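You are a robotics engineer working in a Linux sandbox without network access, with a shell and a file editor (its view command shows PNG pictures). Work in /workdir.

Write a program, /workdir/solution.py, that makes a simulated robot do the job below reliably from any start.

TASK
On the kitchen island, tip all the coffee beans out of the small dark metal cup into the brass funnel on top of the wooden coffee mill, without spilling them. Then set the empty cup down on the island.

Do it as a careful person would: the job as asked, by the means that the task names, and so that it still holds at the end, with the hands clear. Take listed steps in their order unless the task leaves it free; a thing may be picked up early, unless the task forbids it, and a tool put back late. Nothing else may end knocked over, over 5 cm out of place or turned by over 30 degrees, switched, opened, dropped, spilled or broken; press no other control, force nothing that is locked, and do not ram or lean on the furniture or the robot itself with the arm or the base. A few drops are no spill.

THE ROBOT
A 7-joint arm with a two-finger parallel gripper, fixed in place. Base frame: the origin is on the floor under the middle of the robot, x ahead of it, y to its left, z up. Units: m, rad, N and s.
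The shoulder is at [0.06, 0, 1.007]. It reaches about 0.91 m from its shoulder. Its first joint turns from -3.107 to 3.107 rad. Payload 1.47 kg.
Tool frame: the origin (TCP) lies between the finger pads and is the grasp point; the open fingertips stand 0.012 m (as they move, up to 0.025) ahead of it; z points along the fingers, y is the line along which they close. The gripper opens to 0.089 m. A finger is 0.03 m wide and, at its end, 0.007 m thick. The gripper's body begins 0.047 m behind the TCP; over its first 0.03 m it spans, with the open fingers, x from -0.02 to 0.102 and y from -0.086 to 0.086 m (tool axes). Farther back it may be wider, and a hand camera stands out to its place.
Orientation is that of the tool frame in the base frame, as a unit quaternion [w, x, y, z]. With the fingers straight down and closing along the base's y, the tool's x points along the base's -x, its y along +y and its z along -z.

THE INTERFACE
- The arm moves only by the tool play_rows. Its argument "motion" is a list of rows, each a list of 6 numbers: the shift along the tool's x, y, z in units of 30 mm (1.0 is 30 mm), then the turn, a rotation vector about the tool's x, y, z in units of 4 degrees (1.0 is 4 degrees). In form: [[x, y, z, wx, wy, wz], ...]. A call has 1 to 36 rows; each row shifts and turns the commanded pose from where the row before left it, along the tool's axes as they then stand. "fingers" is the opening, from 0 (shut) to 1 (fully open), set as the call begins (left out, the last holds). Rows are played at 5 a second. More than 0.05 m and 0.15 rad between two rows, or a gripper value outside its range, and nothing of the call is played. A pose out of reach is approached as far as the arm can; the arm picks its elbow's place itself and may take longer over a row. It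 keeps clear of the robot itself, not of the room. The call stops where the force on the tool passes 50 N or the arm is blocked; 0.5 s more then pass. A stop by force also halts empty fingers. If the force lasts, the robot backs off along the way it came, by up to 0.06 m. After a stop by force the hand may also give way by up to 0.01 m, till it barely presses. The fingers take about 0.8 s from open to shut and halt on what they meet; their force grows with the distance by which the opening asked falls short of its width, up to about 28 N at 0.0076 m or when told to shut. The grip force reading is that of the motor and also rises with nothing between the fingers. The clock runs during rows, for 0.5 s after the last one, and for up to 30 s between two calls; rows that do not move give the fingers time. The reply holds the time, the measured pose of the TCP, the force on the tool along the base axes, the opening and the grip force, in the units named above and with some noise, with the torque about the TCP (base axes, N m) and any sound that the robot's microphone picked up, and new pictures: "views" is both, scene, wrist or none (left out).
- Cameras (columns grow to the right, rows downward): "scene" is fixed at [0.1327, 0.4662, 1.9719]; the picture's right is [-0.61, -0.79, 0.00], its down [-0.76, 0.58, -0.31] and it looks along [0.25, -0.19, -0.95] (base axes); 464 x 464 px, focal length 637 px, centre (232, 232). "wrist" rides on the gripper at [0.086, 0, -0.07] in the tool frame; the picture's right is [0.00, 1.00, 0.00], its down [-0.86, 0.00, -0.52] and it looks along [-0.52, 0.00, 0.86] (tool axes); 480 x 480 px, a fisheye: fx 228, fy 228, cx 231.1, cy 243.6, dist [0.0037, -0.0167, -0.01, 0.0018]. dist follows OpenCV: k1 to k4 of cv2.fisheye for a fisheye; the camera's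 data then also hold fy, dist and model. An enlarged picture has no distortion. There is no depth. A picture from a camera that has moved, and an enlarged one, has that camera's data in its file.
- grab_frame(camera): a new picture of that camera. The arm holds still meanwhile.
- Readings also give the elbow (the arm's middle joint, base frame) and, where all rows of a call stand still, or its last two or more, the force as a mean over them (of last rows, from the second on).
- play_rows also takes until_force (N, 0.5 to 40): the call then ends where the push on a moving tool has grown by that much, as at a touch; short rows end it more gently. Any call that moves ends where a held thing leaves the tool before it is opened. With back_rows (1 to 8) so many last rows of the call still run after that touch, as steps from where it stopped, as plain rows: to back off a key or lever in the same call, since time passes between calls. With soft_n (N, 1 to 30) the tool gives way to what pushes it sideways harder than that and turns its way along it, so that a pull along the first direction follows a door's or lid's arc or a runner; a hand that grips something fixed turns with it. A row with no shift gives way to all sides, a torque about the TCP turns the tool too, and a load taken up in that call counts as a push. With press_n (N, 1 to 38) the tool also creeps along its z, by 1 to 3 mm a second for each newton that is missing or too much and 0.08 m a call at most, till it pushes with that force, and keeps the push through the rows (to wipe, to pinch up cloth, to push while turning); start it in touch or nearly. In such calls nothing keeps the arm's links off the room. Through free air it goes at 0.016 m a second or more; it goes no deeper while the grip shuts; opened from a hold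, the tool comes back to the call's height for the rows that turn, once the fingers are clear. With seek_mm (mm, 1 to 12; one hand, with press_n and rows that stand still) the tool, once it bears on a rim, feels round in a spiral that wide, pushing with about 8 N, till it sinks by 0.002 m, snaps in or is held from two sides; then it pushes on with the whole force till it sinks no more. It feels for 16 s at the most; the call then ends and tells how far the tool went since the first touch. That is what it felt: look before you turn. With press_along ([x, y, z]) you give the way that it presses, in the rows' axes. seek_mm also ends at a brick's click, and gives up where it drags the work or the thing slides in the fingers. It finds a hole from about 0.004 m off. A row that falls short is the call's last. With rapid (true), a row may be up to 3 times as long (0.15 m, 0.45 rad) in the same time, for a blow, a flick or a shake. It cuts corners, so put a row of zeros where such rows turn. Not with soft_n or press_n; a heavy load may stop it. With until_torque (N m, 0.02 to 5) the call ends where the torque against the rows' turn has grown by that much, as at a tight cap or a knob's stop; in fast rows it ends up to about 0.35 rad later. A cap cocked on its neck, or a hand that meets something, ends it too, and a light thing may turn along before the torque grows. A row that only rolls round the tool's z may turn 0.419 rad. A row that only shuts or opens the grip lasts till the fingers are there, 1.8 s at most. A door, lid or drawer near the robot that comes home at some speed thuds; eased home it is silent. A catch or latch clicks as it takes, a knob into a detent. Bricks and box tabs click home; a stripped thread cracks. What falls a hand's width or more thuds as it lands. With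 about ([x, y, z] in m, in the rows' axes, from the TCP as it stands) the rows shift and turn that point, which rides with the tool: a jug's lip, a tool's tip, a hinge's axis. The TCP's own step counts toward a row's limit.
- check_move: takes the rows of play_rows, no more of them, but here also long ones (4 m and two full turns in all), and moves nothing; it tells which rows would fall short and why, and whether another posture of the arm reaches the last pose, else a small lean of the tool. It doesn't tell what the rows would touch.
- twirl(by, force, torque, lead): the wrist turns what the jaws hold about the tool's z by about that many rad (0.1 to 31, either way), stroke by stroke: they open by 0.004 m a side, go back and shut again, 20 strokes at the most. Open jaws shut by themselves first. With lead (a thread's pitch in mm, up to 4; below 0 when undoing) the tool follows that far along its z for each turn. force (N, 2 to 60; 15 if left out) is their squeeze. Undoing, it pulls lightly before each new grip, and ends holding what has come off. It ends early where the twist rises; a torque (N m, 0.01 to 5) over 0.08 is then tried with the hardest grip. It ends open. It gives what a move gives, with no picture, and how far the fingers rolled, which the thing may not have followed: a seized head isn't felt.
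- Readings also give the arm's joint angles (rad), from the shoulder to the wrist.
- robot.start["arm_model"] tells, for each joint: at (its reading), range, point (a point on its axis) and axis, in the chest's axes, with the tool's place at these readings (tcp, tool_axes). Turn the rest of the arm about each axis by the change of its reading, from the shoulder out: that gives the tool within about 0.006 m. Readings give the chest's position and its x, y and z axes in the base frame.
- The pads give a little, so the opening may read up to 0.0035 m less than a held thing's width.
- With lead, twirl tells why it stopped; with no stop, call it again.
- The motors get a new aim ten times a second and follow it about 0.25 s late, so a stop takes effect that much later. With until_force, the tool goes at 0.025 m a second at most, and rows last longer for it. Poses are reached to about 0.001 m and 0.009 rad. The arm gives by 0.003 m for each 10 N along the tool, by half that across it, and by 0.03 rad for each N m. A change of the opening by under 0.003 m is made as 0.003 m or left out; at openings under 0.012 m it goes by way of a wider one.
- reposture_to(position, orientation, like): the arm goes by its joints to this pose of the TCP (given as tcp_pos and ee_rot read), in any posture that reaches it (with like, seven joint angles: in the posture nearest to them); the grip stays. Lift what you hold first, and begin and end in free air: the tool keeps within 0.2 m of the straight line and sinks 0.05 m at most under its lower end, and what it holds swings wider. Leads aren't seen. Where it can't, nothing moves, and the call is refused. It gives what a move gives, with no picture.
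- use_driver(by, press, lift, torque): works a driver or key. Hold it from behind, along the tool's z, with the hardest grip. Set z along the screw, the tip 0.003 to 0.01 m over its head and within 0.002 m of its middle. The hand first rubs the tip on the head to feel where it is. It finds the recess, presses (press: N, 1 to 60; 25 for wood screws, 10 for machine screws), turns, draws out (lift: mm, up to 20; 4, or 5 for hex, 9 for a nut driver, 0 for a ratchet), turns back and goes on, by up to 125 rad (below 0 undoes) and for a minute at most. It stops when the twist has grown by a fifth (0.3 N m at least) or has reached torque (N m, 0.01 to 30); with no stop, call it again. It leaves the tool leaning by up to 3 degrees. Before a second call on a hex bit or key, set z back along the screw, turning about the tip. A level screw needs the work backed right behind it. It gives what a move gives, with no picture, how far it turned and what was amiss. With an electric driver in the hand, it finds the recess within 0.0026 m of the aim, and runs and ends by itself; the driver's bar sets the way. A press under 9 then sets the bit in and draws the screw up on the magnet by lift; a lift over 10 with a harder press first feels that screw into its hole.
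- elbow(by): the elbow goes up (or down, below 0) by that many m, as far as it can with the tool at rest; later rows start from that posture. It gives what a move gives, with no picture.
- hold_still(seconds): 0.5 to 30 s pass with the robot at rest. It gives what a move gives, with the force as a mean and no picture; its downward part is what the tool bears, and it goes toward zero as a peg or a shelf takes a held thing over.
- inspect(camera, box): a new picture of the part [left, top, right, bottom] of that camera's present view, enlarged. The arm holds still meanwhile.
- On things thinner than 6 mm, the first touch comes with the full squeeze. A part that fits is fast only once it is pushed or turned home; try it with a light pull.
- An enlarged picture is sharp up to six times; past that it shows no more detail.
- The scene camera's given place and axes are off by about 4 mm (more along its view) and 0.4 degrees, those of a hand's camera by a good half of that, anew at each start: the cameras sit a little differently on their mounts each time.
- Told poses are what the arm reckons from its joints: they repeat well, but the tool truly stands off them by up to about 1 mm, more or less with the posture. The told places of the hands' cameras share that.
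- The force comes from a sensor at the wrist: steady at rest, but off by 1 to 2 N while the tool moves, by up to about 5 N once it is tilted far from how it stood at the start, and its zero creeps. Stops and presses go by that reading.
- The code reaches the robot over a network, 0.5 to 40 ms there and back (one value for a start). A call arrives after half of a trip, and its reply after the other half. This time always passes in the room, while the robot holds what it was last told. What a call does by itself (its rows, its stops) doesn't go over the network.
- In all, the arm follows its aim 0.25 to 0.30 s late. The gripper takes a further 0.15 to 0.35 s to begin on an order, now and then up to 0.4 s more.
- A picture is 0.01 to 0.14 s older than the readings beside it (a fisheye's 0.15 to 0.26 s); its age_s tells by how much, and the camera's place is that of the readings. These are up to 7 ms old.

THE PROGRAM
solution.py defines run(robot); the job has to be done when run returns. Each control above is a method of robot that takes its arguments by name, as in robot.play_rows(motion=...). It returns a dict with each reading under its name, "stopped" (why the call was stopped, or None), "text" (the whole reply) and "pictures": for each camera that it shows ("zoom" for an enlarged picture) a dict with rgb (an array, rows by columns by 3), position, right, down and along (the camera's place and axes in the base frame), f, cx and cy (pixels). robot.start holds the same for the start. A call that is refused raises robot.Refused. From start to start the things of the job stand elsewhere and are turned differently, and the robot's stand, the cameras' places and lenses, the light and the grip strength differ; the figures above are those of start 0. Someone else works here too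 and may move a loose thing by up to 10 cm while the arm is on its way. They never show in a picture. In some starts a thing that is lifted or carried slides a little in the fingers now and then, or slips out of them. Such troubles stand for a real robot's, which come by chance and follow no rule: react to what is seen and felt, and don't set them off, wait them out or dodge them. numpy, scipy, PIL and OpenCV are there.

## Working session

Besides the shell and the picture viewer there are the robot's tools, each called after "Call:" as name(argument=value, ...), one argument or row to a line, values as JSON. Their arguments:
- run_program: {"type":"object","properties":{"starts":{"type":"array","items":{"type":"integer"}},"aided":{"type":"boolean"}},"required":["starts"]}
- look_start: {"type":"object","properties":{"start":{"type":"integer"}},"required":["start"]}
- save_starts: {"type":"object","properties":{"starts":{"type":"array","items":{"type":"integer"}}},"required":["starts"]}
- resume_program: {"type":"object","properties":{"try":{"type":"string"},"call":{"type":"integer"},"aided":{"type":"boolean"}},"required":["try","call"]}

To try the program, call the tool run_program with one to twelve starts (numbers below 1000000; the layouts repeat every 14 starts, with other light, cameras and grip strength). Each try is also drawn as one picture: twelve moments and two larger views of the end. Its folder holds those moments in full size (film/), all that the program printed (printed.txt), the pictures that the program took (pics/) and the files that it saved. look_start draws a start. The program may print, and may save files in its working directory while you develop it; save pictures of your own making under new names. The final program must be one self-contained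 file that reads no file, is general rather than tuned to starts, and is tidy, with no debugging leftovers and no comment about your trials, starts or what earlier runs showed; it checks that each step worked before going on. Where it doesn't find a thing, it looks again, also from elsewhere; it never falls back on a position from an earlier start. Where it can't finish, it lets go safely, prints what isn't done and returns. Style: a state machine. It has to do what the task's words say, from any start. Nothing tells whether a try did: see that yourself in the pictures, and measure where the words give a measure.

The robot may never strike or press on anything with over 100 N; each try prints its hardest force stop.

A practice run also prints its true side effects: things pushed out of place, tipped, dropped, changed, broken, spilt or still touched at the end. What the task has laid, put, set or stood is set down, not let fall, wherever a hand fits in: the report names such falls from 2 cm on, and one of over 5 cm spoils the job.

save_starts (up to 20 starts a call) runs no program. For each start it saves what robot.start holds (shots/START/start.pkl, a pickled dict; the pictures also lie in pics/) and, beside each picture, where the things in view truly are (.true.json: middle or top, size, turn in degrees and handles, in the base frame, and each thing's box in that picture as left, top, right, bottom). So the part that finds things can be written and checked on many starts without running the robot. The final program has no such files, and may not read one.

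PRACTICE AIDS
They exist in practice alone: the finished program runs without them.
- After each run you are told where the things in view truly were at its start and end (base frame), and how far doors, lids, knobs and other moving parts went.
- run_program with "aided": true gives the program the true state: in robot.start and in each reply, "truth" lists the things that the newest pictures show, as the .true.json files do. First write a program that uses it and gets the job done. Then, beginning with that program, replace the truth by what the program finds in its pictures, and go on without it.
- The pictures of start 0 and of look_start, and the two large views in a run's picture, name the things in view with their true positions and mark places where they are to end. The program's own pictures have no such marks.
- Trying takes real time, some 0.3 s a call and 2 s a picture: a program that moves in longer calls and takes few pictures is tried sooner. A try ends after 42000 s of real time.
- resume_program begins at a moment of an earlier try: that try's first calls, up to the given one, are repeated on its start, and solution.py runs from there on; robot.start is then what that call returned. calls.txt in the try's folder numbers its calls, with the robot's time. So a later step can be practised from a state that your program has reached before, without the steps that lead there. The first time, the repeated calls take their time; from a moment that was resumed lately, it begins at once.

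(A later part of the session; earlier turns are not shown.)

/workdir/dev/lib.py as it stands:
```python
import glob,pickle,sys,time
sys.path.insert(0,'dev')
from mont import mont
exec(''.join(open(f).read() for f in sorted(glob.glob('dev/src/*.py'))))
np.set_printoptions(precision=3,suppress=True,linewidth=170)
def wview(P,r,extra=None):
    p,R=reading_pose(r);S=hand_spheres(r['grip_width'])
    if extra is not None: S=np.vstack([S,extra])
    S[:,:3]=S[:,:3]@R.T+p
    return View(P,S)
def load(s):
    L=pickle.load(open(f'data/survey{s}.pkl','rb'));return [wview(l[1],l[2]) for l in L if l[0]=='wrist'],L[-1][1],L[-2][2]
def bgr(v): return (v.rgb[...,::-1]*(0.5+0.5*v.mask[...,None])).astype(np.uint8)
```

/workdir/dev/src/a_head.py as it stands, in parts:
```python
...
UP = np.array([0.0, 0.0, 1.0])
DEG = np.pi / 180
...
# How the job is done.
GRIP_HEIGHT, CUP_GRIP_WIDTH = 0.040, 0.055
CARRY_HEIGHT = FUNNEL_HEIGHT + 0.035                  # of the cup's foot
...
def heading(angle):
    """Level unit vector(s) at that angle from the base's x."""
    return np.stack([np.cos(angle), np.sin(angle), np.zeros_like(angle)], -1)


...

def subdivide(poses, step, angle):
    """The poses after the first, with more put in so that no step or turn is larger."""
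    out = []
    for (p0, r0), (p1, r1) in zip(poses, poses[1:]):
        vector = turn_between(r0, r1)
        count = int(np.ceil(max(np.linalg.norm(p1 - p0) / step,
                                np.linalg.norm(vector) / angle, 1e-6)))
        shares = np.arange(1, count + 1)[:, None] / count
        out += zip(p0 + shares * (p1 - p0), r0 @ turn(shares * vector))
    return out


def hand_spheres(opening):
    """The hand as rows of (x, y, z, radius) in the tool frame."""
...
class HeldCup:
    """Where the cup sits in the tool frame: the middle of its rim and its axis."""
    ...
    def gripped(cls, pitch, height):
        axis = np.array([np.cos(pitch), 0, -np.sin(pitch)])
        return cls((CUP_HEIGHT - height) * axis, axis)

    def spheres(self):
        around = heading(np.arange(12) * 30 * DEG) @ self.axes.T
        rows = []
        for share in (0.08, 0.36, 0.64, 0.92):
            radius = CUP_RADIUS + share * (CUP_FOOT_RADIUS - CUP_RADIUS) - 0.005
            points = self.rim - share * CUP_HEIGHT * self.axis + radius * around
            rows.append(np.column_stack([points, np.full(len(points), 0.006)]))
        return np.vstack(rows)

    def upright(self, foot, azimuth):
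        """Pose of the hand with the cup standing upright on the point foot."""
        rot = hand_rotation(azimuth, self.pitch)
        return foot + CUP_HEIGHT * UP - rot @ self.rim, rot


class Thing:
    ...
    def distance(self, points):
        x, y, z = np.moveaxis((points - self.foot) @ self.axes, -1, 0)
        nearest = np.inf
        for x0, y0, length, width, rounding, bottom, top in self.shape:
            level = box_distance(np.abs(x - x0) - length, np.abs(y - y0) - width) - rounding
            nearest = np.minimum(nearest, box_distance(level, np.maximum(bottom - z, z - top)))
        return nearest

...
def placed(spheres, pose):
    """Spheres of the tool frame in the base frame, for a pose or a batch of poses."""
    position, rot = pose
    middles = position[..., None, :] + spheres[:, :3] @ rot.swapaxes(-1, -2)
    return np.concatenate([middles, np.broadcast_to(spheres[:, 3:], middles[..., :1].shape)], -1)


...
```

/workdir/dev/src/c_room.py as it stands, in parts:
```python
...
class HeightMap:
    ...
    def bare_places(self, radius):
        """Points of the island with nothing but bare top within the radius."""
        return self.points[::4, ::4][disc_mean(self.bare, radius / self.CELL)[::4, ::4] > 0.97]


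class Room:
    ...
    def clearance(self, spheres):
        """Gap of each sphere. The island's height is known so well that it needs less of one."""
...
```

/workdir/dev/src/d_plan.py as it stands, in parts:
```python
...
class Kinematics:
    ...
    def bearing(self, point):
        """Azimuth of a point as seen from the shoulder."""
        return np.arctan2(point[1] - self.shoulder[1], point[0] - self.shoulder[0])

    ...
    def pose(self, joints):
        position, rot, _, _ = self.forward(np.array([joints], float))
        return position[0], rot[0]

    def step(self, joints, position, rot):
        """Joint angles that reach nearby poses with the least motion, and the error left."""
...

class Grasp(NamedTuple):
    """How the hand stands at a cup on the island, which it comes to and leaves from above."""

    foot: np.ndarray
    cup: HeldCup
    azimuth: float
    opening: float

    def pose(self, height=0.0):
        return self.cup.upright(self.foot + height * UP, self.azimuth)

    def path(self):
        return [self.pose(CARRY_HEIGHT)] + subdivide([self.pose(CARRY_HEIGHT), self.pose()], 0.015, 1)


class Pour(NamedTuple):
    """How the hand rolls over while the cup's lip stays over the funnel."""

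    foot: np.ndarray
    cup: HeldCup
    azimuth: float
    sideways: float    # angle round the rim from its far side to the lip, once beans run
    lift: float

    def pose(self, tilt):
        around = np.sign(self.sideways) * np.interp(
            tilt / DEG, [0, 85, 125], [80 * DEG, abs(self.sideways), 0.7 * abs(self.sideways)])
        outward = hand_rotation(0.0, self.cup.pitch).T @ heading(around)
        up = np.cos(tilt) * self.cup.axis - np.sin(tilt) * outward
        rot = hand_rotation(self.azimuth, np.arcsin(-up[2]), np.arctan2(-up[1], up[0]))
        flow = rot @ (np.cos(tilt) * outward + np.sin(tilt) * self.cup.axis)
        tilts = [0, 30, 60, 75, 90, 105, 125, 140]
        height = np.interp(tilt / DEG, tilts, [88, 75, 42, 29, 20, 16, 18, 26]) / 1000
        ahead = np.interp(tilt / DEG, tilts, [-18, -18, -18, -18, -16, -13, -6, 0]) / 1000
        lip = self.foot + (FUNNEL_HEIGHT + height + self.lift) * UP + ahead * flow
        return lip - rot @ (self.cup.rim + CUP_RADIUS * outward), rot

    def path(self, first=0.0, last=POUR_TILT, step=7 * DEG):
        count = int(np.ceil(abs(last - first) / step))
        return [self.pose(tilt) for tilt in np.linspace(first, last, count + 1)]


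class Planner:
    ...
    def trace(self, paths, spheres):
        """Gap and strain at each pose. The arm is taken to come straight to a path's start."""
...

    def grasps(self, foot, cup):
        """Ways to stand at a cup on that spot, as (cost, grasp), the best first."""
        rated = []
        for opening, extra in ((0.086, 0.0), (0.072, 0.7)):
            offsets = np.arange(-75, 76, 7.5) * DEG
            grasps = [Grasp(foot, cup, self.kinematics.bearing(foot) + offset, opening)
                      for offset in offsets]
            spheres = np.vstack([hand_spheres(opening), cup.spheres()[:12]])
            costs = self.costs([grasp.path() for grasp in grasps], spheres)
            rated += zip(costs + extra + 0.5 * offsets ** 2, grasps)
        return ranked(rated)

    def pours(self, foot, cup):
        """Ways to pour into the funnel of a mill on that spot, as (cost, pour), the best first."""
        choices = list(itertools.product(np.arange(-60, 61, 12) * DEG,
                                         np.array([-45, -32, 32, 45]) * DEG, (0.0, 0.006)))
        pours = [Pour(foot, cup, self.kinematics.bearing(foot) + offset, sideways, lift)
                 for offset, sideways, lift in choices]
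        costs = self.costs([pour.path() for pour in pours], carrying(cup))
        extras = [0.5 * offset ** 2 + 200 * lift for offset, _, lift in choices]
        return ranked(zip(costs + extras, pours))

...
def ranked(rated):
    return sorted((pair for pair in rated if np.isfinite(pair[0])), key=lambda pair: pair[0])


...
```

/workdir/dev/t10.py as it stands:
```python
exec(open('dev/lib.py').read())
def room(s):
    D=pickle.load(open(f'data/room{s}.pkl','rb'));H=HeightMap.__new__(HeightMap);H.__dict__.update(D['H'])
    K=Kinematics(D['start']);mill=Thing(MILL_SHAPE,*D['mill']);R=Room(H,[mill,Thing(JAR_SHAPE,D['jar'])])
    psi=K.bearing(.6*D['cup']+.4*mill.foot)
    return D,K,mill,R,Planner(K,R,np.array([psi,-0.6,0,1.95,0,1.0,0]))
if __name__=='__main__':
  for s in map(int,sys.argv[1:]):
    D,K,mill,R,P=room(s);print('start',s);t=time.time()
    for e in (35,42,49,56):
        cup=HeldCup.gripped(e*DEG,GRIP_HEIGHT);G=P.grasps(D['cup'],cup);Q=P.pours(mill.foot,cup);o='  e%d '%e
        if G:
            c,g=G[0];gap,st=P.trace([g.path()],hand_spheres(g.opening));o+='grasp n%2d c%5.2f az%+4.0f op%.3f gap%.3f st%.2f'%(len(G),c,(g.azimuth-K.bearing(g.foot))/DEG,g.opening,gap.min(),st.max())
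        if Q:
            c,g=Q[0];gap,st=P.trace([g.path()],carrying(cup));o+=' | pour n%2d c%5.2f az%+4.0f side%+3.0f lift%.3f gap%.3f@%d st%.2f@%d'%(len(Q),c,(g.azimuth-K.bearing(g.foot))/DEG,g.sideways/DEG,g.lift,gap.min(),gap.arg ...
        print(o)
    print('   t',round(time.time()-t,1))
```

View /workdir/dev/m.png

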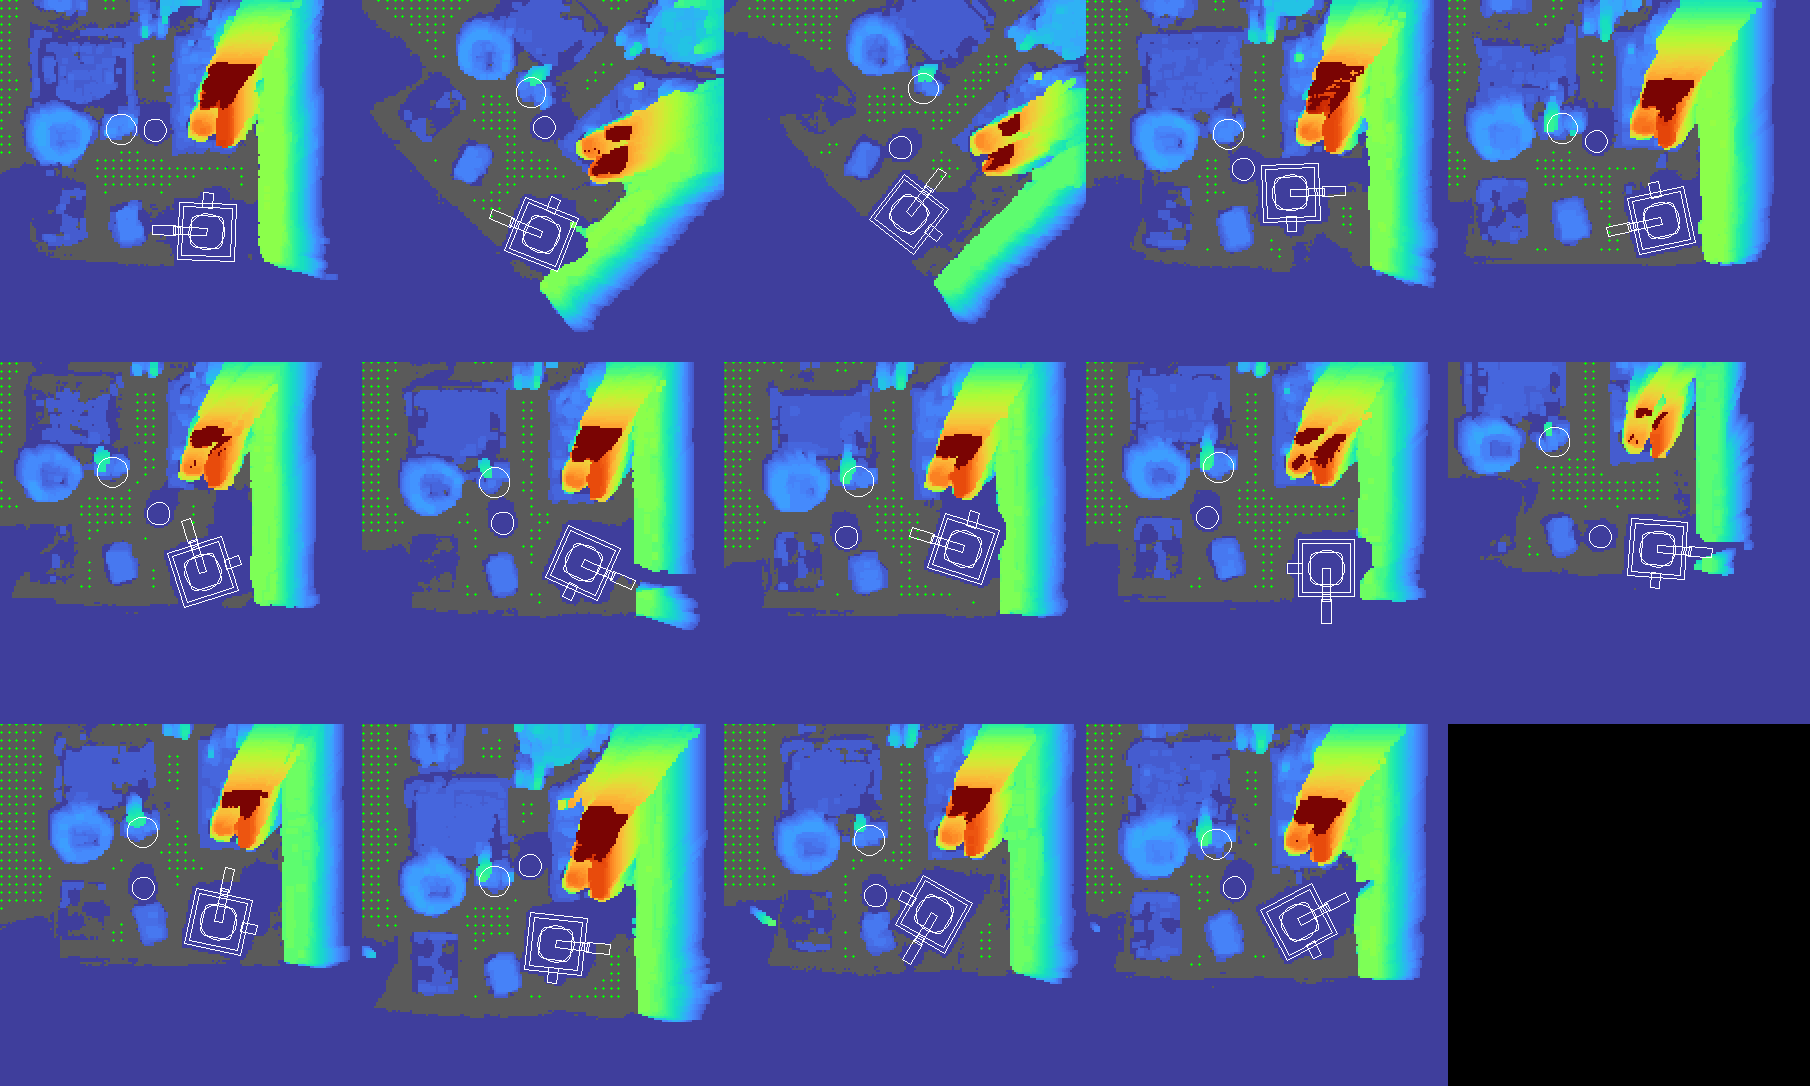

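```bash
cd /workdir; cat > dev/t11.py <<'E'
exec(open('dev/t10.py').read().split("if __name__")[0])
for s in map(int,sys.argv[1:]):
    D,K,mill,R,P=room(s);T=D['T'];print('start',s,'cup',D['cup'],T['bean cup']['centre'],'jar',D['jar'],T['rice jar']['centre'],'cyl',T['gas cylinder']['centre'],'bearing',K.bearing(D['cup'])/DEG)
    offs=np.arange(-90,91,10);print('      ',' '.join('%6d'%o for o in offs))
    for op in (0.066,):
      for e in (15,25,35,45,55,65,75):
        cup=HeldCup.gripped(e*DEG,0.045);S=hand_spheres(op);out=[]
        G=[Grasp(D['cup'],cup,K.bearing(D['cup'])+o*DEG,op) for o in offs]
        gap,st=P.trace([g.path() for g in G],S)
        for g,ga,s_ in zip(G,gap,st):
            W=placed(S,g.pose());d=[R.height_map.distance(W[:,:3])-W[:,3]]+[t.distance(W[:,:3])-W[:,3] for t in R.things]+[W[:,2]-W[:,3]-.888];d=np.min(d,1)
            out.append('%4.0f%s%s'%(d.min()*1000,'hmjt'[d.argmin()],'!' if not np.isfinite(s_.max()) else '^' if ga.min()<d.min()-.002 else ' '))
        print('e%2d   '%e,' '.join(out))
E
python3 dev/t11.py 0 11 4 12 3
```

```text
start 0 cup [0.314 0.582 0.9  ] [0.314, 0.579, 0.93] jar [0.229 0.584 0.9  ] [0.23, 0.58, 0.955] cyl [0.43, 0.588, 1.047] bearing 66.40160420790728
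          -90    -80    -70    -60    -50    -40    -30    -20    -10      0     10     20     30     40     50     60     70     80     90
e15     -62j!  -70j   -56j   -64j   -68j   -54j   -40j   -41j   -38j^  -25j^  -11j!   -4m!  -30m!  -49m^  -66m   -41m^  -13h^  -27h^  -39h!
e25     -63j!  -63j   -56j   -63j   -63j   -57j   -42j   -41j   -39j   -27j   -14j   -38m   -49m   -37m^  -51m   -33m^  -14h^  -28h^  -37h!
e35     -50j!  -50j   -50j   -50j   -50j   -50j   -45j   -39j   -43j   -29j   -17j   -19m   -19m   -12m^  -27m   -16m   -15h^  -26h   -37h!
e45     -38j!  -38j!  -41j   -42j   -38j   -38j   -38j   -34j   -35j   -35j   -21j    -9j    -0j    -6h   -11h   -11h   -13h   -23h!  -35h!
e55     -30j!  -30j!  -30j   -30j   -30j   -29j   -29j   -28j   -30j   -31j   -28j   -14j    -3j    -6h    -7h    -6h    -9h   -18h!  -31h!
e65     -20j!  -19j!  -16j!  -17j   -20j   -20j   -20j   -19j   -23j   -29j   -27j   -22j    -9j    -4h    -3h     1h    -1h!   -8h!  -18h!
e75      -8j!   -5j!   -5h!   -4h!   -7j!   -9j   -10j   -12j   -19j   -23j   -27j   -23j   -19j    -6j     1j!    6j!    9h!    7h!   -1h!
start 11 cup [0.369 0.676 0.9  ] [0.367, 0.67, 0.93] jar [0.281 0.637 0.9  ] [0.28, 0.63, 0.955] cyl [0.48, 0.638, 1.047] bearing 65.435604876846
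          -90    -80    -70    -60    -50    -40    -30    -20    -10      0     10     20     30     40     50     60     70     80     90
e15     -44j!  -42j!  -51j!  -65j   -63j   -55j   -67j   -61j   -46j   -41j^  -44j   -29j   -42m^  -71m^  -66m^  -42m^  -35h!  -39h!  -48h!
e25     -40j!  -38j!  -51j!  -61j   -58j   -54j   -61j   -59j   -46j   -39j   -42j   -32j   -43m   -57m^  -56m^  -51m^  -35h!  -39h!  -48h!
e35     -35j!  -37j!  -48j!  -50j!  -50j   -46j   -50j   -50j   -45j   -34j   -38j   -34j   -45m   -61m   -61m^  -31m!  -35h!  -39h!  -48h!
e45     -28j!  -35j!  -38j!  -38j!  -46j!  -46j   -44j   -38j   -38j   -32j   -32j   -34j   -26m   -30m   -30m!  -19m!  -31h!  -42h!  -48h!
e55     -21j!  -25j!  -27j!  -30j!  -30j!  -30j!  -30j!  -28j   -27j   -24j   -24j   -28j   -27j!  -16j!   -3j!  -12h!  -23h!  -37h!  -48h!
e65     -12j!  -14j!  -16j!  -16j!  -16j!  -16j!  -16j!  -16j!  -14j!  -13j!  -15j!  -23j!  -23j!  -21j!  -10j!   -3h!  -13h!  -24h!  -34h!
e75      -2j!   -2j!   -3j!   -3j!   -3j!   -3j!   -3j!   -3j!   -2j!   -2j!   -5j!  -16j!  -19j!  -19j!  -17j!   -6j!    1h!    1h!   -2h!
start 4 cup [0.363 0.654 0.9  ] [0.363, 0.649, 0.93] jar [0.278 0.686 0.9  ] [0.28, 0.68, 0.955] cyl [0.48, 0.688, 1.047] bearing 65.13749711457002
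          -90    -80    -70    -60    -50    -40    -30    -20    -10      0     10     20     30     40     50     60     70     80     90
e15     -59j!  -61j!  -72j   -57j   -42j   -42j   -40j   -24j   -11j    -1h^   -1h     3h     1m^  -25m^  -50m^  -71m^  -61m^  -24m!  -24h!
e25     -56j!  -58j!  -63j!  -57j   -43j   -39j   -43j   -27j   -13j    -1h^   -1h    -0m   -35m^  -41m^  -42m^  -63m^  -63m!  -22m!  -14h!
e35     -50j!  -50j!  -50j!  -50j   -44j   -34j   -43j   -31j   -16j    -3j    -1h     1h   -25m   -26m   -23m^  -42m   -42m!  -17m!  -15h!
e45     -46j!  -46j!  -38j!  -38j!  -38j   -32j   -35j   -35j   -22j    -7j    -1h     0h     4h     9h^    7h^   -6h!   -7h!   -3h!  -12h!
e55     -30j!  -30j!  -30j!  -29j!  -28j!  -26j   -28j   -28j   -27j   -14j    -1h    -1h     4h     9h     2h!   -5h!   -2h!    0h!   -9h!
e65     -16j!  -16j!  -16j!  -17j!  -17j!  -16j!  -23j!  -23j!  -23j!  -21j!   -9j!   -1h!    6h!    8h!   -1h!    0h!    5h!    5h!   -0h!
e75      -3j!   -3j!   -3j!   -4j!   -5j!   -6j!  -13j!  -19j!  -20j!  -19j!  -17j!   -5j!    6j!    3h!    2h!    6h!   12h!   16h!   13h!
start 12 cup [0.246 0.495 0.9  ] [0.246, 0.494, 0.93] jar [0.23  0.633 0.9  ] [0.23, 0.63, 0.955] cyl [0.43, 0.638, 1.047] bearing 69.40413832405886
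          -90    -80    -70    -60    -50    -40    -30    -20    -10      0     10     20     30     40     50     60     70     80     90
e15      -4h^   -1h^   -1h^  -32h   -34h     4h     4h     4h    -3h^  -15h^  -18h!  -18h   -16h   -23m^  -34m^  -37m^  -37m^  -52m!  -62m!
e25       5h     4h^    3h^   -6h    -7h     7h     7h     9h     9h     1h    -7m!  -11m   -12m   -17m^  -22m^  -43m^  -47m!  -54m!  -71m 
e35       5h     4h     3h     3h     4h     6h     9h    11h    13m     5m    -2m    -3m    -6m   -34m   -52m   -52m   -40m   -53m^  -66m^
e45       5h     5h     3h     3h     4h     6h     8h    12h    12m     9m     6m     5m     2m   -16m   -30m   -37m   -32m   -53m   -58m 
e55       5h     5h     3h     3h     3h     5h     7h    11h    12m    10m    11m    10m    10m    12m     3m    -4m   -21m   -30m   -35m 
e65       4h     5h     4h     3h     3h     4h     6h    10h    12m    10m    11m    10m    11m    14m    18m     9m     0m    -7m   -10m 
e75       3h     3h     4h     4h     3h     3h     5h     8h    12h    10m    11m    10m    11m    15m    16h    12h     9h     7h     6h 
start 3 cup [0.222 0.5   0.9  ] [0.217, 0.495, 0.93] jar [0.184 0.587 0.9  ] [0.18, 0.58, 0.955] cyl [0.38, 0.588, 1.047] bearing 72.03517941884344
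          -90    -80    -70    -60    -50    -40    -30    -20    -10      0     10     20     30     40     50     60     70     80     90
e15     -45j   -35j   -19j    -5j     8j    10j    11j     2h   -14h   -18h^  -18h!  -23m   -25m   -34m   -39m   -46m^  -50m!  -60m!  -50m!
e25     -41j   -37j   -22j    -7j     6j    10j    11j    11m     0h    -3m   -13m!  -17m   -18m   -23m   -30m   -51m   -66m!  -69m!  -68m 
e35     -36j   -39j   -26j   -11j     3j!   10j    11j    11m     9m    -2m    -9m   -10m   -13m   -16m   -28m   -44m   -54m^  -57m^  -54m^
e45     -29j   -35j   -29j   -16j    -2j    10j    11j    11m    10m     2m    -3m    -7m   -11m   -11m   -24m   -43m   -64m   -69m   -69m 
e55     -22j   -28j   -28j   -21j    -8j     5j    10j    11m    10m     4m    -1m    -5m    -6m    -6m   -21m   -37m   -50m   -57m   -53m 
e65     -13j   -23j   -23j   -23j   -15j    -3j    10j    12m    10m     4m     0m    -2m    -2m    -2m   -11m   -21m   -28m   -31m   -29m 
e75      -3j   -14j   -19j   -19j   -19j   -11j     1j    11j     8m     4m     1m     0m     0m     4m     7m     3m    -0m    -3m    -2m 
```

```bash
cd /workdir; cat > dev/t11.py <<'E'
exec(open('dev/t10.py').read().split("if __name__")[0])
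for s in map(int,sys.argv[1:]):
    D,K,mill,R,P=room(s);T=D['T'];print('start',s)
    offs=np.arange(15,81,5);print('           ',' '.join('%6d'%o for o in offs))
    for hg in (0.05,0.06,0.066):
      for e in (42,49,56,63,70):
        op=0.068
        cup=HeldCup.gripped(e*DEG,hg);S=hand_spheres(op);out=[]
        G=[Grasp(D['cup'],cup,K.bearing(D['cup'])+o*DEG,op) for o in offs]
        paths=[[cup.upright(g.foot+h*(UP-0.5*heading(np.array(g.azimuth))),g.azimuth) for h in np.linspace(CARRY_HEIGHT,0,16)] for g in G]
        gap,st=P.trace(paths,S)
        for g,ga,s_ in zip(G,gap,st):
            W=placed(S,g.pose());d=[R.height_map.distance(W[:,:3])-W[:,3]]+[t.distance(W[:,:3])-W[:,3] for t in R.things]+[W[:,2]-W[:,3]-.888];d=np.min(d,1)
            out.append('%4.0f%s%s'%(d.min()*1000,'hmjt'[d.argmin()],'!' if not np.isfinite(s_[-1]) else '?' if not np.isfinite(s_.max()) else '^' if ga.min()<d.min()-.002 else ' '))
        print('h%.3f e%2d '%(hg,e),' '.join(out))
E
python3 dev/t11.py 0 11 4
```

```text
start 0
                15     20     25     30     35     40     45     50     55     60     65     70     75     80
h0.050 e42   -14j    -7j    -2j    -1j    -1j    -5h   -12h   -13h   -13h   -13h   -12h   -14h   -18h?  -23h?
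h0.050 e49   -17j   -11j    -5j    -1j    -2h    -8h   -10h   -10h^  -10h^  -10h^   -8h^  -10h^  -16h!  -23h?
h0.050 e56   -22j   -15j    -9j    -3j    -4h    -7h    -7h^   -8h^   -7h^   -6h^   -3h^   -8h^  -13h!  -17h?
h0.050 e63   -23j   -19j   -14j    -8j    -4h    -5h^   -5h^   -5h^   -3h^    0h^    0h^   -3h?   -5h?   -9h?
h0.050 e70   -25j   -22j   -18j   -14j    -8j    -3h^   -3h^   -1h^    3h^    4j^    6j^    6h!    5h!    2h!
h0.060 e42   -14j    -7j    -2j    -1j    -1j    -5h   -12h   -13h   -13h   -13h   -11h^  -14h   -18h?  -23h!
h0.060 e49   -17j   -11j    -5j    -1j    -2h    -8h   -10h   -10h^  -10h^   -9h^   -7h^  -10h^  -16h?  -23h!
h0.060 e56   -20j   -15j    -9j    -3j    -4h    -7h    -7h^   -8h^   -7h^   -4h^   -3h^   -8h?  -13h?  -16h!
h0.060 e63   -17j   -17j   -13j    -8j    -4h    -5h^   -5h^   -5h^   -3h^    2h^    0h^   -2h!   -5h?   -6h?
h0.060 e70   -17j   -15j   -15j   -13j    -7j    -3h^   -3h^   -1h^    3j^    4j^    6j!    7h?    6h?    4h!
h0.066 e42   -14j    -7j    -2j    -1j    -1j    -5h   -12h   -13h   -13h   -13h    -9h^  -14h   -18h!  -23h!
h0.066 e49   -17j   -11j    -5j    -1j    -2h    -8h   -10h   -10h^  -10h^   -9h^   -7h^  -10h^  -16h!  -23h?
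h0.066 e56   -15j   -15j    -9j    -3j    -4h    -7h    -7h^   -8h^   -7h^   -4h^   -3h^   -8h?  -13h?  -16h!
h0.066 e63   -16j   -13j   -11j    -8j    -4h    -5h^   -5h^   -5h^   -3h^    2h^    1h^   -2h?   -4h!   -6h?
h0.066 e70   -17j   -15j   -12j    -9j    -7j    -3h^   -3h^   -1h^    3j^    4j^    6j!    8j!    7h?    5h!
start 11
                15     20     25     30     35     40     45     50     55     60     65     70     75     80
h0.050 e42   -32j   -32j   -30j   -32m   -34m^  -36m^  -37m^  -34m^  -33m^  -24m!  -25h?  -31h!  -39h!  -39h!
h0.050 e49   -26j   -26j   -26j   -26j   -20j   -18m   -18m^  -15m^  -10m!  -15h?  -23h!  -30h?  -35h!  -40h!
h0.050 e56   -22j   -22j   -22j   -22j   -22j   -17j   -11j^   -4j?   -4h?  -10h!  -16h?  -20h!  -28h!  -36h!
h0.050 e63   -18j   -18j   -18j   -19j   -18j   -18j   -15j?   -9j?   -4h?   -4h?   -8h!  -15h!  -21h!  -27h!
h0.050 e70   -15j   -15j   -15j   -17j   -17j   -15j!  -15j?  -14j?   -8j?   -4h!   -2h!   -3h!   -8h!  -12h!
h0.060 e42   -25j   -25j   -22j   -24m   -32m   -36m   -37m   -33m^  -26m^  -19h!  -25h!  -30h?  -36h!  -39h!
h0.060 e49   -22j   -23j   -22j   -19j   -16j   -14m   -14m^  -12m^   -9h!  -14h?  -20h?  -26h!  -32h!  -38h!
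h0.060 e56   -18j   -20j   -21j   -19j   -16j   -12j   -11j^   -4j?   -4h?   -8h!  -12h!  -20h!  -28h!  -34h!
h0.060 e63   -14j   -17j   -17j   -17j   -17j   -14j   -10j!   -7j!   -2j?   -2h!   -6h!  -11h!  -18h!  -24h!
h0.060 e70    -9j   -13j   -15j   -15j   -15j?  -15j?  -13j!   -9j?   -4j!   -3h!   -2h!   -0h!   -4h!   -7h!
h0.066 e42   -23j   -23j   -22j   -23m   -31m   -34m   -35m   -31m   -25m^  -19h!  -25h?  -29h!  -35h!  -39h!
h0.066 e49   -18j   -18j   -18j   -18j   -15j   -10j^  -10m^   -8m^   -9h!  -14h?  -18h!  -24h!  -30h!  -38h!
h0.066 e56   -15j   -15j   -15j   -15j   -15j   -12j    -7j^   -2j!   -4h!   -7h?  -12h?  -20h!  -28h!  -34h!
h0.066 e63   -11j   -11j   -11j   -11j   -11j   -11j   -10j!   -6j!   -1j?   -0h?   -6h!  -11h!  -15h!  -22h!
h0.066 e70    -8j    -9j    -9j    -9j    -9j?   -9j!   -9j!   -8j?   -4j!   -1h!   -0h!   -0h!   -3h!   -6h!
start 4
                15     20     25     30     35     40     45     50     55     60     65     70     75     80
h0.050 e42     0h     3h     5h     4m     3m     3m^    4m^    2m^   -5m^   -9m^  -11h!  -10h!   -8h!   -5h!
h0.050 e49    -0h     2h     3h     6h     7h     8j    10j^    5h^   -2h    -7h?   -8h!   -6h!   -4h!   -2h!
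h0.050 e56    -0h     1h     3h     5h     8h     9j     7h     1h    -4h?   -5h!   -4h?   -2h!    1h!    1h!
h0.050 e63    -0j     1h     3h     6h     8h     9h     3h    -2h    -3h!   -1h!    0h!    3h!    6h!    4h!
h0.050 e70    -7j    -0j     4h     7h     9h     4h     0h?   -0h!    1h!    3h?    5h!    8h?   11h!   10h!
h0.060 e42     5j     6h     7j     7j     7j     8j^    9j^    9h^    2m^   -5h^  -11h!  -10h!   -8h!   -5h!
h0.060 e49     5j     6h     7j     8j     8j     8j    10j     5h    -2h    -7h!   -8h!   -6h!   -4h!   -2h!
h0.060 e56     4j     6h     7j     8j     8j     9j     7h     1h    -4h?   -5h?   -4h?   -2h?    1h!    1h!
h0.060 e63    -0j     6h     7j     8j     8h     9h     3h    -2h?   -3h?   -1h!    0h!    3h?    6h!    4h!
h0.060 e70    -5j     1j     6j     8j     9j     4h     0h?   -0h?    1h?    3h?    5h!    8h?   11h!   11h!
h0.066 e42     5j     6h     7j     7j     7j     8j^    9j^    9h^    2h^   -5h?  -11h!  -10h?   -8h!   -5h!
h0.066 e49     5j     6h     7j     8j     8j     8j    10j     5h    -2h    -7h!   -8h!   -6h!   -4h!   -2h!
h0.066 e56     4j     6h     7j     8j     8j     9j     7h     1h    -4h!   -5h!   -4h?   -2h?    1h!    1h!
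h0.066 e63    -0j     6h     7j     8j     9h     9h     3h    -2h!   -3h!   -1h!    0h?    3h!    6h!    5h!
h0.066 e70    -4j     1j     6j     8j     9j     4h?    0h?   -0h?    1h?    3h?    5h?    8h!   11h!   12h!
```

```bash
cd /workdir; sed -i 's/offs=np.arange(15,81,5)/offs=np.arange(-70,91,10)/; s/for hg in (0.05,0.06,0.066)/for hg in (0.055,0.064)/; s/for e in (42,49,56,63,70)/for e in (65,70,75,80,85,90)/' dev/t11.py; python3 dev/t11.py 0 11
```

```text
start 0
               -70    -60    -50    -40    -30    -20    -10      0     10     20     30     40     50     60     70     80     90
h0.055 e65    -7j!   -9j   -10j   -11j   -16j   -19j   -22j   -22j   -22j   -20j    -9j    -4h^   -4h^    3h^   -0h!   -4h?  -13h?
h0.055 e70    -1j?   -3j    -5j    -6j   -12j   -16j   -20j   -20j   -20j   -20j   -13j    -3h^   -1h^    4j^    6h?    4h?   -8h!
h0.055 e75    -5h!   -0h     1j^   -1j^   -7j^  -12j   -16j   -18j   -18j   -18j   -16j    -6j     2j^    5j^    9j?    7h?   -1h?
h0.055 e80   -14h?   -9h?   -6h    -2h^   -2j^   -7j^  -11j   -18j   -18j   -18j   -18j   -10j    -2j^    3j?    9j?   11h?    6h?
h0.055 e85   -22h?  -18h!  -14h    -9h     2h^   -2j^   -7j^  -17j   -17j   -17j   -17j   -13j    -5j    -2j!    3j!   10j!   15j!
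h0.055 e90   -23h!  -23h?  -22h!  -15h    -1h^    2j^   -3j^  -13j   -17j   -17j   -17j   -17j    -8j!   -6j!   -2j!    4j?    7j!
h0.064 e65     0j?   -1j    -4j    -9j   -10j   -13j   -15j   -19j   -19j   -14j    -9j    -4h^   -4h^    3h^    1h?   -4h?  -12h!
h0.064 e70     6j?    5j     2j    -3j    -7j   -10j   -12j   -17j   -18j   -15j   -11j    -3h^   -1h^    4j^    8h!    4h?   -8h!
h0.064 e75    -2h?   -0h     2h     2j^   -3j^   -5j^   -9j   -15j   -18j   -16j   -11j    -5j     3j^    5j^    9j?    7h?   -1h!
h0.064 e80   -13h!   -9h!   -6h    -2h^    2j^   -1j^   -9j   -13j   -17j   -17j   -12j    -8j     1j^    6j!   10j?   13h?    8h?
h0.064 e85   -21h?  -17h!  -14h    -9h     2h^    2j^   -6j^  -10j   -15j   -17j   -14j    -8j    -3j     4j?    8j?   13j?   17h?
h0.064 e90   -23h!  -23h!  -22h!  -15h    -1h^    5h^   -2j^   -8j   -14j   -17j   -16j   -11j    -6j!    1j!    3j?    8j?   14j?
start 11
               -70    -60    -50    -40    -30    -20    -10      0     10     20     30     40     50     60     70     80     90
h0.055 e65    -6j!   -6j!   -6j?   -6j    -6j    -6j    -6j    -6j   -12j   -16j   -18j   -15j   -11j!   -4h?   -9h!  -22h!  -31h!
h0.055 e70     0j!    1j!    1j!    1j!    1j     1j    -0j    -2j   -10j   -13j   -17j   -15j?  -10j!   -4h!   -1h!  -10h!  -15h!
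h0.055 e75     3h!    7j!    7j!    7j!    7j?    7j^    6j^    2j^   -5j    -9j   -15j?  -15j?  -11j!   -6j!   -0h!    2h!    1h!
h0.055 e80    -5h!   -2h!    4h!   10h!   12j!   12j!   12j!    7j!    1j!   -7j!  -13j!  -15j!  -12j!   -7j!    0h!    3h!    8h!
h0.055 e85   -13h!  -10h!   -2h!    3h!   12h!   18j!   13h!    6h!    4h!   -5j!  -10j!  -14j!  -14j!   -8j!   -3j!    4h!    9h!
h0.055 e90   -18h!  -17h!   -9h!   -4h!    8h!   18h!   10h!    5h!    6h!   -0j!   -7j!  -13j!  -14j!  -11j!   -6j!    3j!    6j!
h0.064 e65     1j!    3j!    3j!    3j!    3j     2j    -1j    -5j    -9j   -13j   -13j   -13j?   -7j!   -1h!   -7h!  -19h!  -27h!
h0.064 e70     6j!    9j!   10j?   10j?   10j     8j     4j    -1j    -5j   -11j   -11j   -11j!   -9j?   -1h!   -0h!   -6h!  -11h!
h0.064 e75     3h!    7h!   11h!   16j?   16j!   14j?    9j^    4j^   -1j    -9j?   -9j?   -9j?   -9j!   -3j!   -0h!    2h!    2h!
h0.064 e80    -5h!   -2h!    4h!   10h!   18h!   20j!   14j!    9h!    3h!   -5j!   -9j!   -9j!   -9j!   -5j!    0h!    3h!    8h!
h0.064 e85   -13h!  -10h!   -2h!    3h!   12h!   22h!   13h!    6h!    4h!   -1j!   -8j!   -8j!   -8j!   -7j!    0j!    4h!    9h!
h0.064 e90   -18h!  -17h!   -9h!   -4h!    8h!   18h!   10h!    5h!    6h!    2j!   -6j!   -8j!   -8j!   -8j!   -3j!    5h!   10j!
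```

```bash
cd /workdir; python3 - <<'E'
d=open('dev/src/d_plan.py').read()
old=d[d.index('class Grasp(NamedTuple)'):d.index('class Pour(NamedTuple)')]
d=d.replace(old,'''class Grasp(NamedTuple):
    """How the hand stands at a cup on the island, and its way down there and up again."""

    foot: np.ndarray
    cup: HeldCup
    azimuth: float
    opening: float
    swerve: np.ndarray = np.zeros(3)    # of the way's upper end

    def pose(self, height=0.0):
        shift = height * UP + (height / CARRY_HEIGHT) ** 2 * self.swerve
        return self.cup.upright(self.foot + shift, self.azimuth)

    def path(self, first=CARRY_HEIGHT, last=0.0, step=0.015):
        return [self.pose(height) for height in steps(first, last, step)]


''')
d=d.replace('''        count = int(np.ceil(abs(last - first) / step))
        return [self.pose(tilt) for tilt in np.linspace(first, last, count + 1)]
''','''        return [self.pose(tilt) for tilt in steps(first, last, step)]
''')
old=d[d.index('    def grasps(self'):d.index('    def pours(self')]
d=d.replace(old,'''    def grasps(self, foot, cup, spacing=5 * DEG):
        """Ways to stand at a cup on that spot, as (cost, grasp), the best first."""
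        bearing = self.kinematics.bearing(foot)
        rated = []
        for opening, extra in ((0.086, 0.0), (0.068, 1.0)):
            spheres = np.vstack([hand_spheres(opening), cup.spheres()[:12]])
            grasps = [Grasp(foot, cup, bearing + offset, opening)
                      for offset in steps(-75 * DEG, 75 * DEG, spacing)]
            grasps = [grasp._replace(swerve=swerve) for grasp in grasps
                      if self.room.clearance(placed(spheres, grasp.pose())).min() > self.LEAST_GAP
                      for swerve in (np.zeros(3), -0.1 * heading(bearing))]
            if grasps:
                costs = self.costs([grasp.path() for grasp in grasps], spheres)
                extras = [extra + 0.5 * (grasp.azimuth - bearing) ** 2
                          + 2 * np.linalg.norm(grasp.swerve) for grasp in grasps]
                rated += zip(costs + extras, grasps)
        return ranked(rated)

    def pick_ups(self, foot, mill_foot):
        """Ways to take the cup. Where it is hemmed in, one that only serves to move it will do."""
        rated = []
        for pitch, height in itertools.product(np.arange(35, 80, 7) * DEG, GRIP_HEIGHTS):
            cup = HeldCup.gripped(pitch, height)
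            grasps = self.grasps(foot, cup)[:3]
            if grasps:
                pours = self.pours(mill_foot, cup)
                extra = min(pours[0][0] if pours else np.inf, 8) + 80 * (height - GRIP_HEIGHTS[0])
                rated += [(cost + extra, grasp) for cost, grasp in grasps]
        return ranked(rated)

    def put_downs(self, cup, old_foot):
        """Ways to stand the cup on its old spot or on bare top near it, with room round it."""
        places = np.vstack([old_foot, self.room.height_map.bare_places(0.04)])
        above = np.column_stack([places + 0.1 * UP, np.zeros(len(places))])
        reach = np.linalg.norm(places - self.kinematics.shoulder, axis=1)
        extras = (40 * (0.112 - self.room.clearance(above)) + 20 * (reach - 0.62).clip(0)
                  + 4 * np.linalg.norm(places - old_foot, axis=1))
        rated = []
        for _ in range(8):
            best = extras.argmin()
            if np.isfinite(extras[best]):
                rated += [(cost + extras[best], grasp)
                          for cost, grasp in self.grasps(places[best], cup, 10 * DEG)[:2]]
            extras[np.linalg.norm(places - places[best], axis=1) < 0.035] = np.inf
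        return ranked(rated)

''')
d=d.replace('''        choices = list(itertools.product(np.arange(-60, 61, 12) * DEG,''','''        if not cup.fit_to_pour():
            return []
        choices = list(itertools.product(np.arange(-60, 61, 12) * DEG,''')
open('dev/src/d_plan.py','w').write(d)
a=open('dev/src/a_head.py').read()
a=a.replace("GRIP_HEIGHT, CUP_GRIP_WIDTH = 0.040, 0.055","GRIP_HEIGHTS, CUP_GRIP_WIDTH = (0.040, 0.051, 0.062), 0.055")
a=a.replace('''def subdivide(''','''def steps(first, last, step):
    """Even steps from first to last, none longer than the step."""
    return np.linspace(first, last, int(np.ceil(abs(last - first) / step - 1e-6)) + 1)


def subdivide(''')
a=a.replace('''    def spheres(self):
        around''','''    def fit_to_pour(self):
        """Whether the fingers reach far enough down the cup, and slant enough."""
        return self.rim @ self.axis > 0.003 and self.pitch < 65 * DEG

    def spheres(self):
        around''')
open('dev/src/a_head.py','w').write(a)
E
cat > dev/t12.py <<'E'
exec(open('dev/t10.py').read().split("if __name__")[0])
def desc(P,K,c,g):
    gap,st=P.trace([g.path()],hand_spheres(g.opening))
    return 'c%5.2f e%2.0f h%.3f az%+4.0f op%.3f sw%.1f gap%.3f st%.2f'%(c,g.cup.pitch/DEG,.06-g.cup.rim@g.cup.axis,(g.azimuth-K.bearing(g.foot))/DEG,g.opening,np.linalg.norm(g.swerve),gap.min(),st.max())
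for s in map(int,sys.argv[1:]):
    D,K,mill,R,P=room(s);t=time.time()
    G=P.pick_ups(D['cup'],mill.foot);t1=time.time()-t
    if not G: print(s,'NONE');continue
    Q=P.pours(mill.foot,G[0][1].cup)
    U=P.put_downs(G[0][1].cup,D['cup'])
    print('%2d'%s,desc(P,K,*G[0]),'| pour %s |'%(round(Q[0][0],1) if Q else None),desc(P,K,*U[0]),(U[0][1].foot-D['cup'])[:2],'%.1f %.1f'%(t1,time.time()-t-t1))
    if not Q: print('    then',desc(P,K,*P.pick_ups(U[0][1].foot,mill.foot)[0]))
E
python3 dev/t12.py 0 1 2 3 4 5 6 7 8 9 10 11 12 13
```

```text
 0 c12.56 e77 h0.051 az +75 op0.086 sw0.1 gap0.012 st0.26 | pour None | c 0.82 e77 h0.051 az  +5 op0.086 sw0.0 gap0.041 st0.00 [-0.005 -0.117] 0.7 1.2
    then c 4.28 e56 h0.040 az -15 op0.086 sw0.0 gap0.029 st0.03
 1 c 7.86 e49 h0.051 az +50 op0.086 sw0.0 gap0.012 st0.37 | pour 3.9 | c 0.56 e49 h0.051 az  +5 op0.086 sw0.0 gap0.042 st0.00 [-0.053 -0.064] 5.0 1.3
 2 c 4.69 e49 h0.040 az -30 op0.086 sw0.0 gap0.025 st0.44 | pour 3.6 | c 1.11 e49 h0.040 az  +5 op0.086 sw0.0 gap0.031 st0.08 [-0.08   0.087] 7.6 1.4
 3 c 7.90 e49 h0.040 az -25 op0.068 sw0.0 gap0.011 st0.39 | pour 3.7 | c 1.68 e49 h0.040 az  +5 op0.086 sw0.0 gap0.032 st0.04 [-0.351  0.02 ] 5.3 1.3
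 4 c 9.48 e56 h0.040 az +40 op0.068 sw0.1 gap0.009 st0.13 | pour 4.3 | c 1.48 e56 h0.040 az  -5 op0.086 sw0.0 gap0.033 st0.00 [-0.009 -0.089] 3.6 1.3
 5 c 4.85 e49 h0.040 az -20 op0.086 sw0.1 gap0.024 st0.24 | pour 3.8 | c 1.30 e49 h0.040 az  +5 op0.086 sw0.0 gap0.033 st0.04 [-0.075 -0.023] 7.1 1.4
 6 c 3.90 e49 h0.040 az  +0 op0.086 sw0.0 gap0.033 st0.00 | pour 3.7 | c 1.40 e49 h0.040 az  +5 op0.086 sw0.0 gap0.026 st0.05 [-0.07  -0.039] 7.6 1.4
 7 c 5.43 e35 h0.051 az  +0 op0.086 sw0.0 gap0.022 st0.00 | pour 3.9 | c 2.46 e35 h0.051 az  +5 op0.086 sw0.0 gap0.020 st0.24 [ 0.156 -0.145] 7.5 1.4
 8 c 4.42 e35 h0.040 az  +0 op0.086 sw0.0 gap0.020 st0.00 | pour 3.6 | c 2.91 e35 h0.040 az +45 op0.086 sw0.0 gap0.033 st1.23 [-0.301  0.007] 7.3 1.3
 9 c 4.01 e49 h0.040 az -10 op0.086 sw0.0 gap0.028 st0.02 | pour 3.7 | c 0.80 e49 h0.040 az  +5 op0.086 sw0.0 gap0.033 st0.17 [-0.018  0.115] 7.8 1.4
10 c 4.27 e49 h0.040 az +15 op0.086 sw0.0 gap0.029 st0.24 | pour 3.7 | c 1.37 e49 h0.040 az -15 op0.086 sw0.0 gap0.027 st0.03 [-0.076 -0.132] 7.7 1.4
11 c14.21 e70 h0.062 az -25 op0.086 sw0.1 gap0.007 st0.09 | pour None | c 1.72 e70 h0.062 az  +5 op0.086 sw0.0 gap0.032 st0.00 [-0.118 -0.168] 0.8 1.2
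    then c 4.50 e49 h0.040 az  +0 op0.086 sw0.0 gap0.022 st0.00
12 c 7.50 e56 h0.040 az -10 op0.068 sw0.0 gap0.012 st0.01 | pour 4.1 | c 1.72 e56 h0.040 az  -5 op0.086 sw0.0 gap0.033 st0.04 [-0.377  0.047] 6.9 1.3
13 c 4.21 e49 h0.040 az  -5 op0.086 sw0.0 gap0.030 st0.01 | pour 3.9 | c 1.61 e49 h0.040 az  +5 op0.086 sw0.0 gap0.031 st0.01 [-0.349  0.007] 7.1 1.2
```

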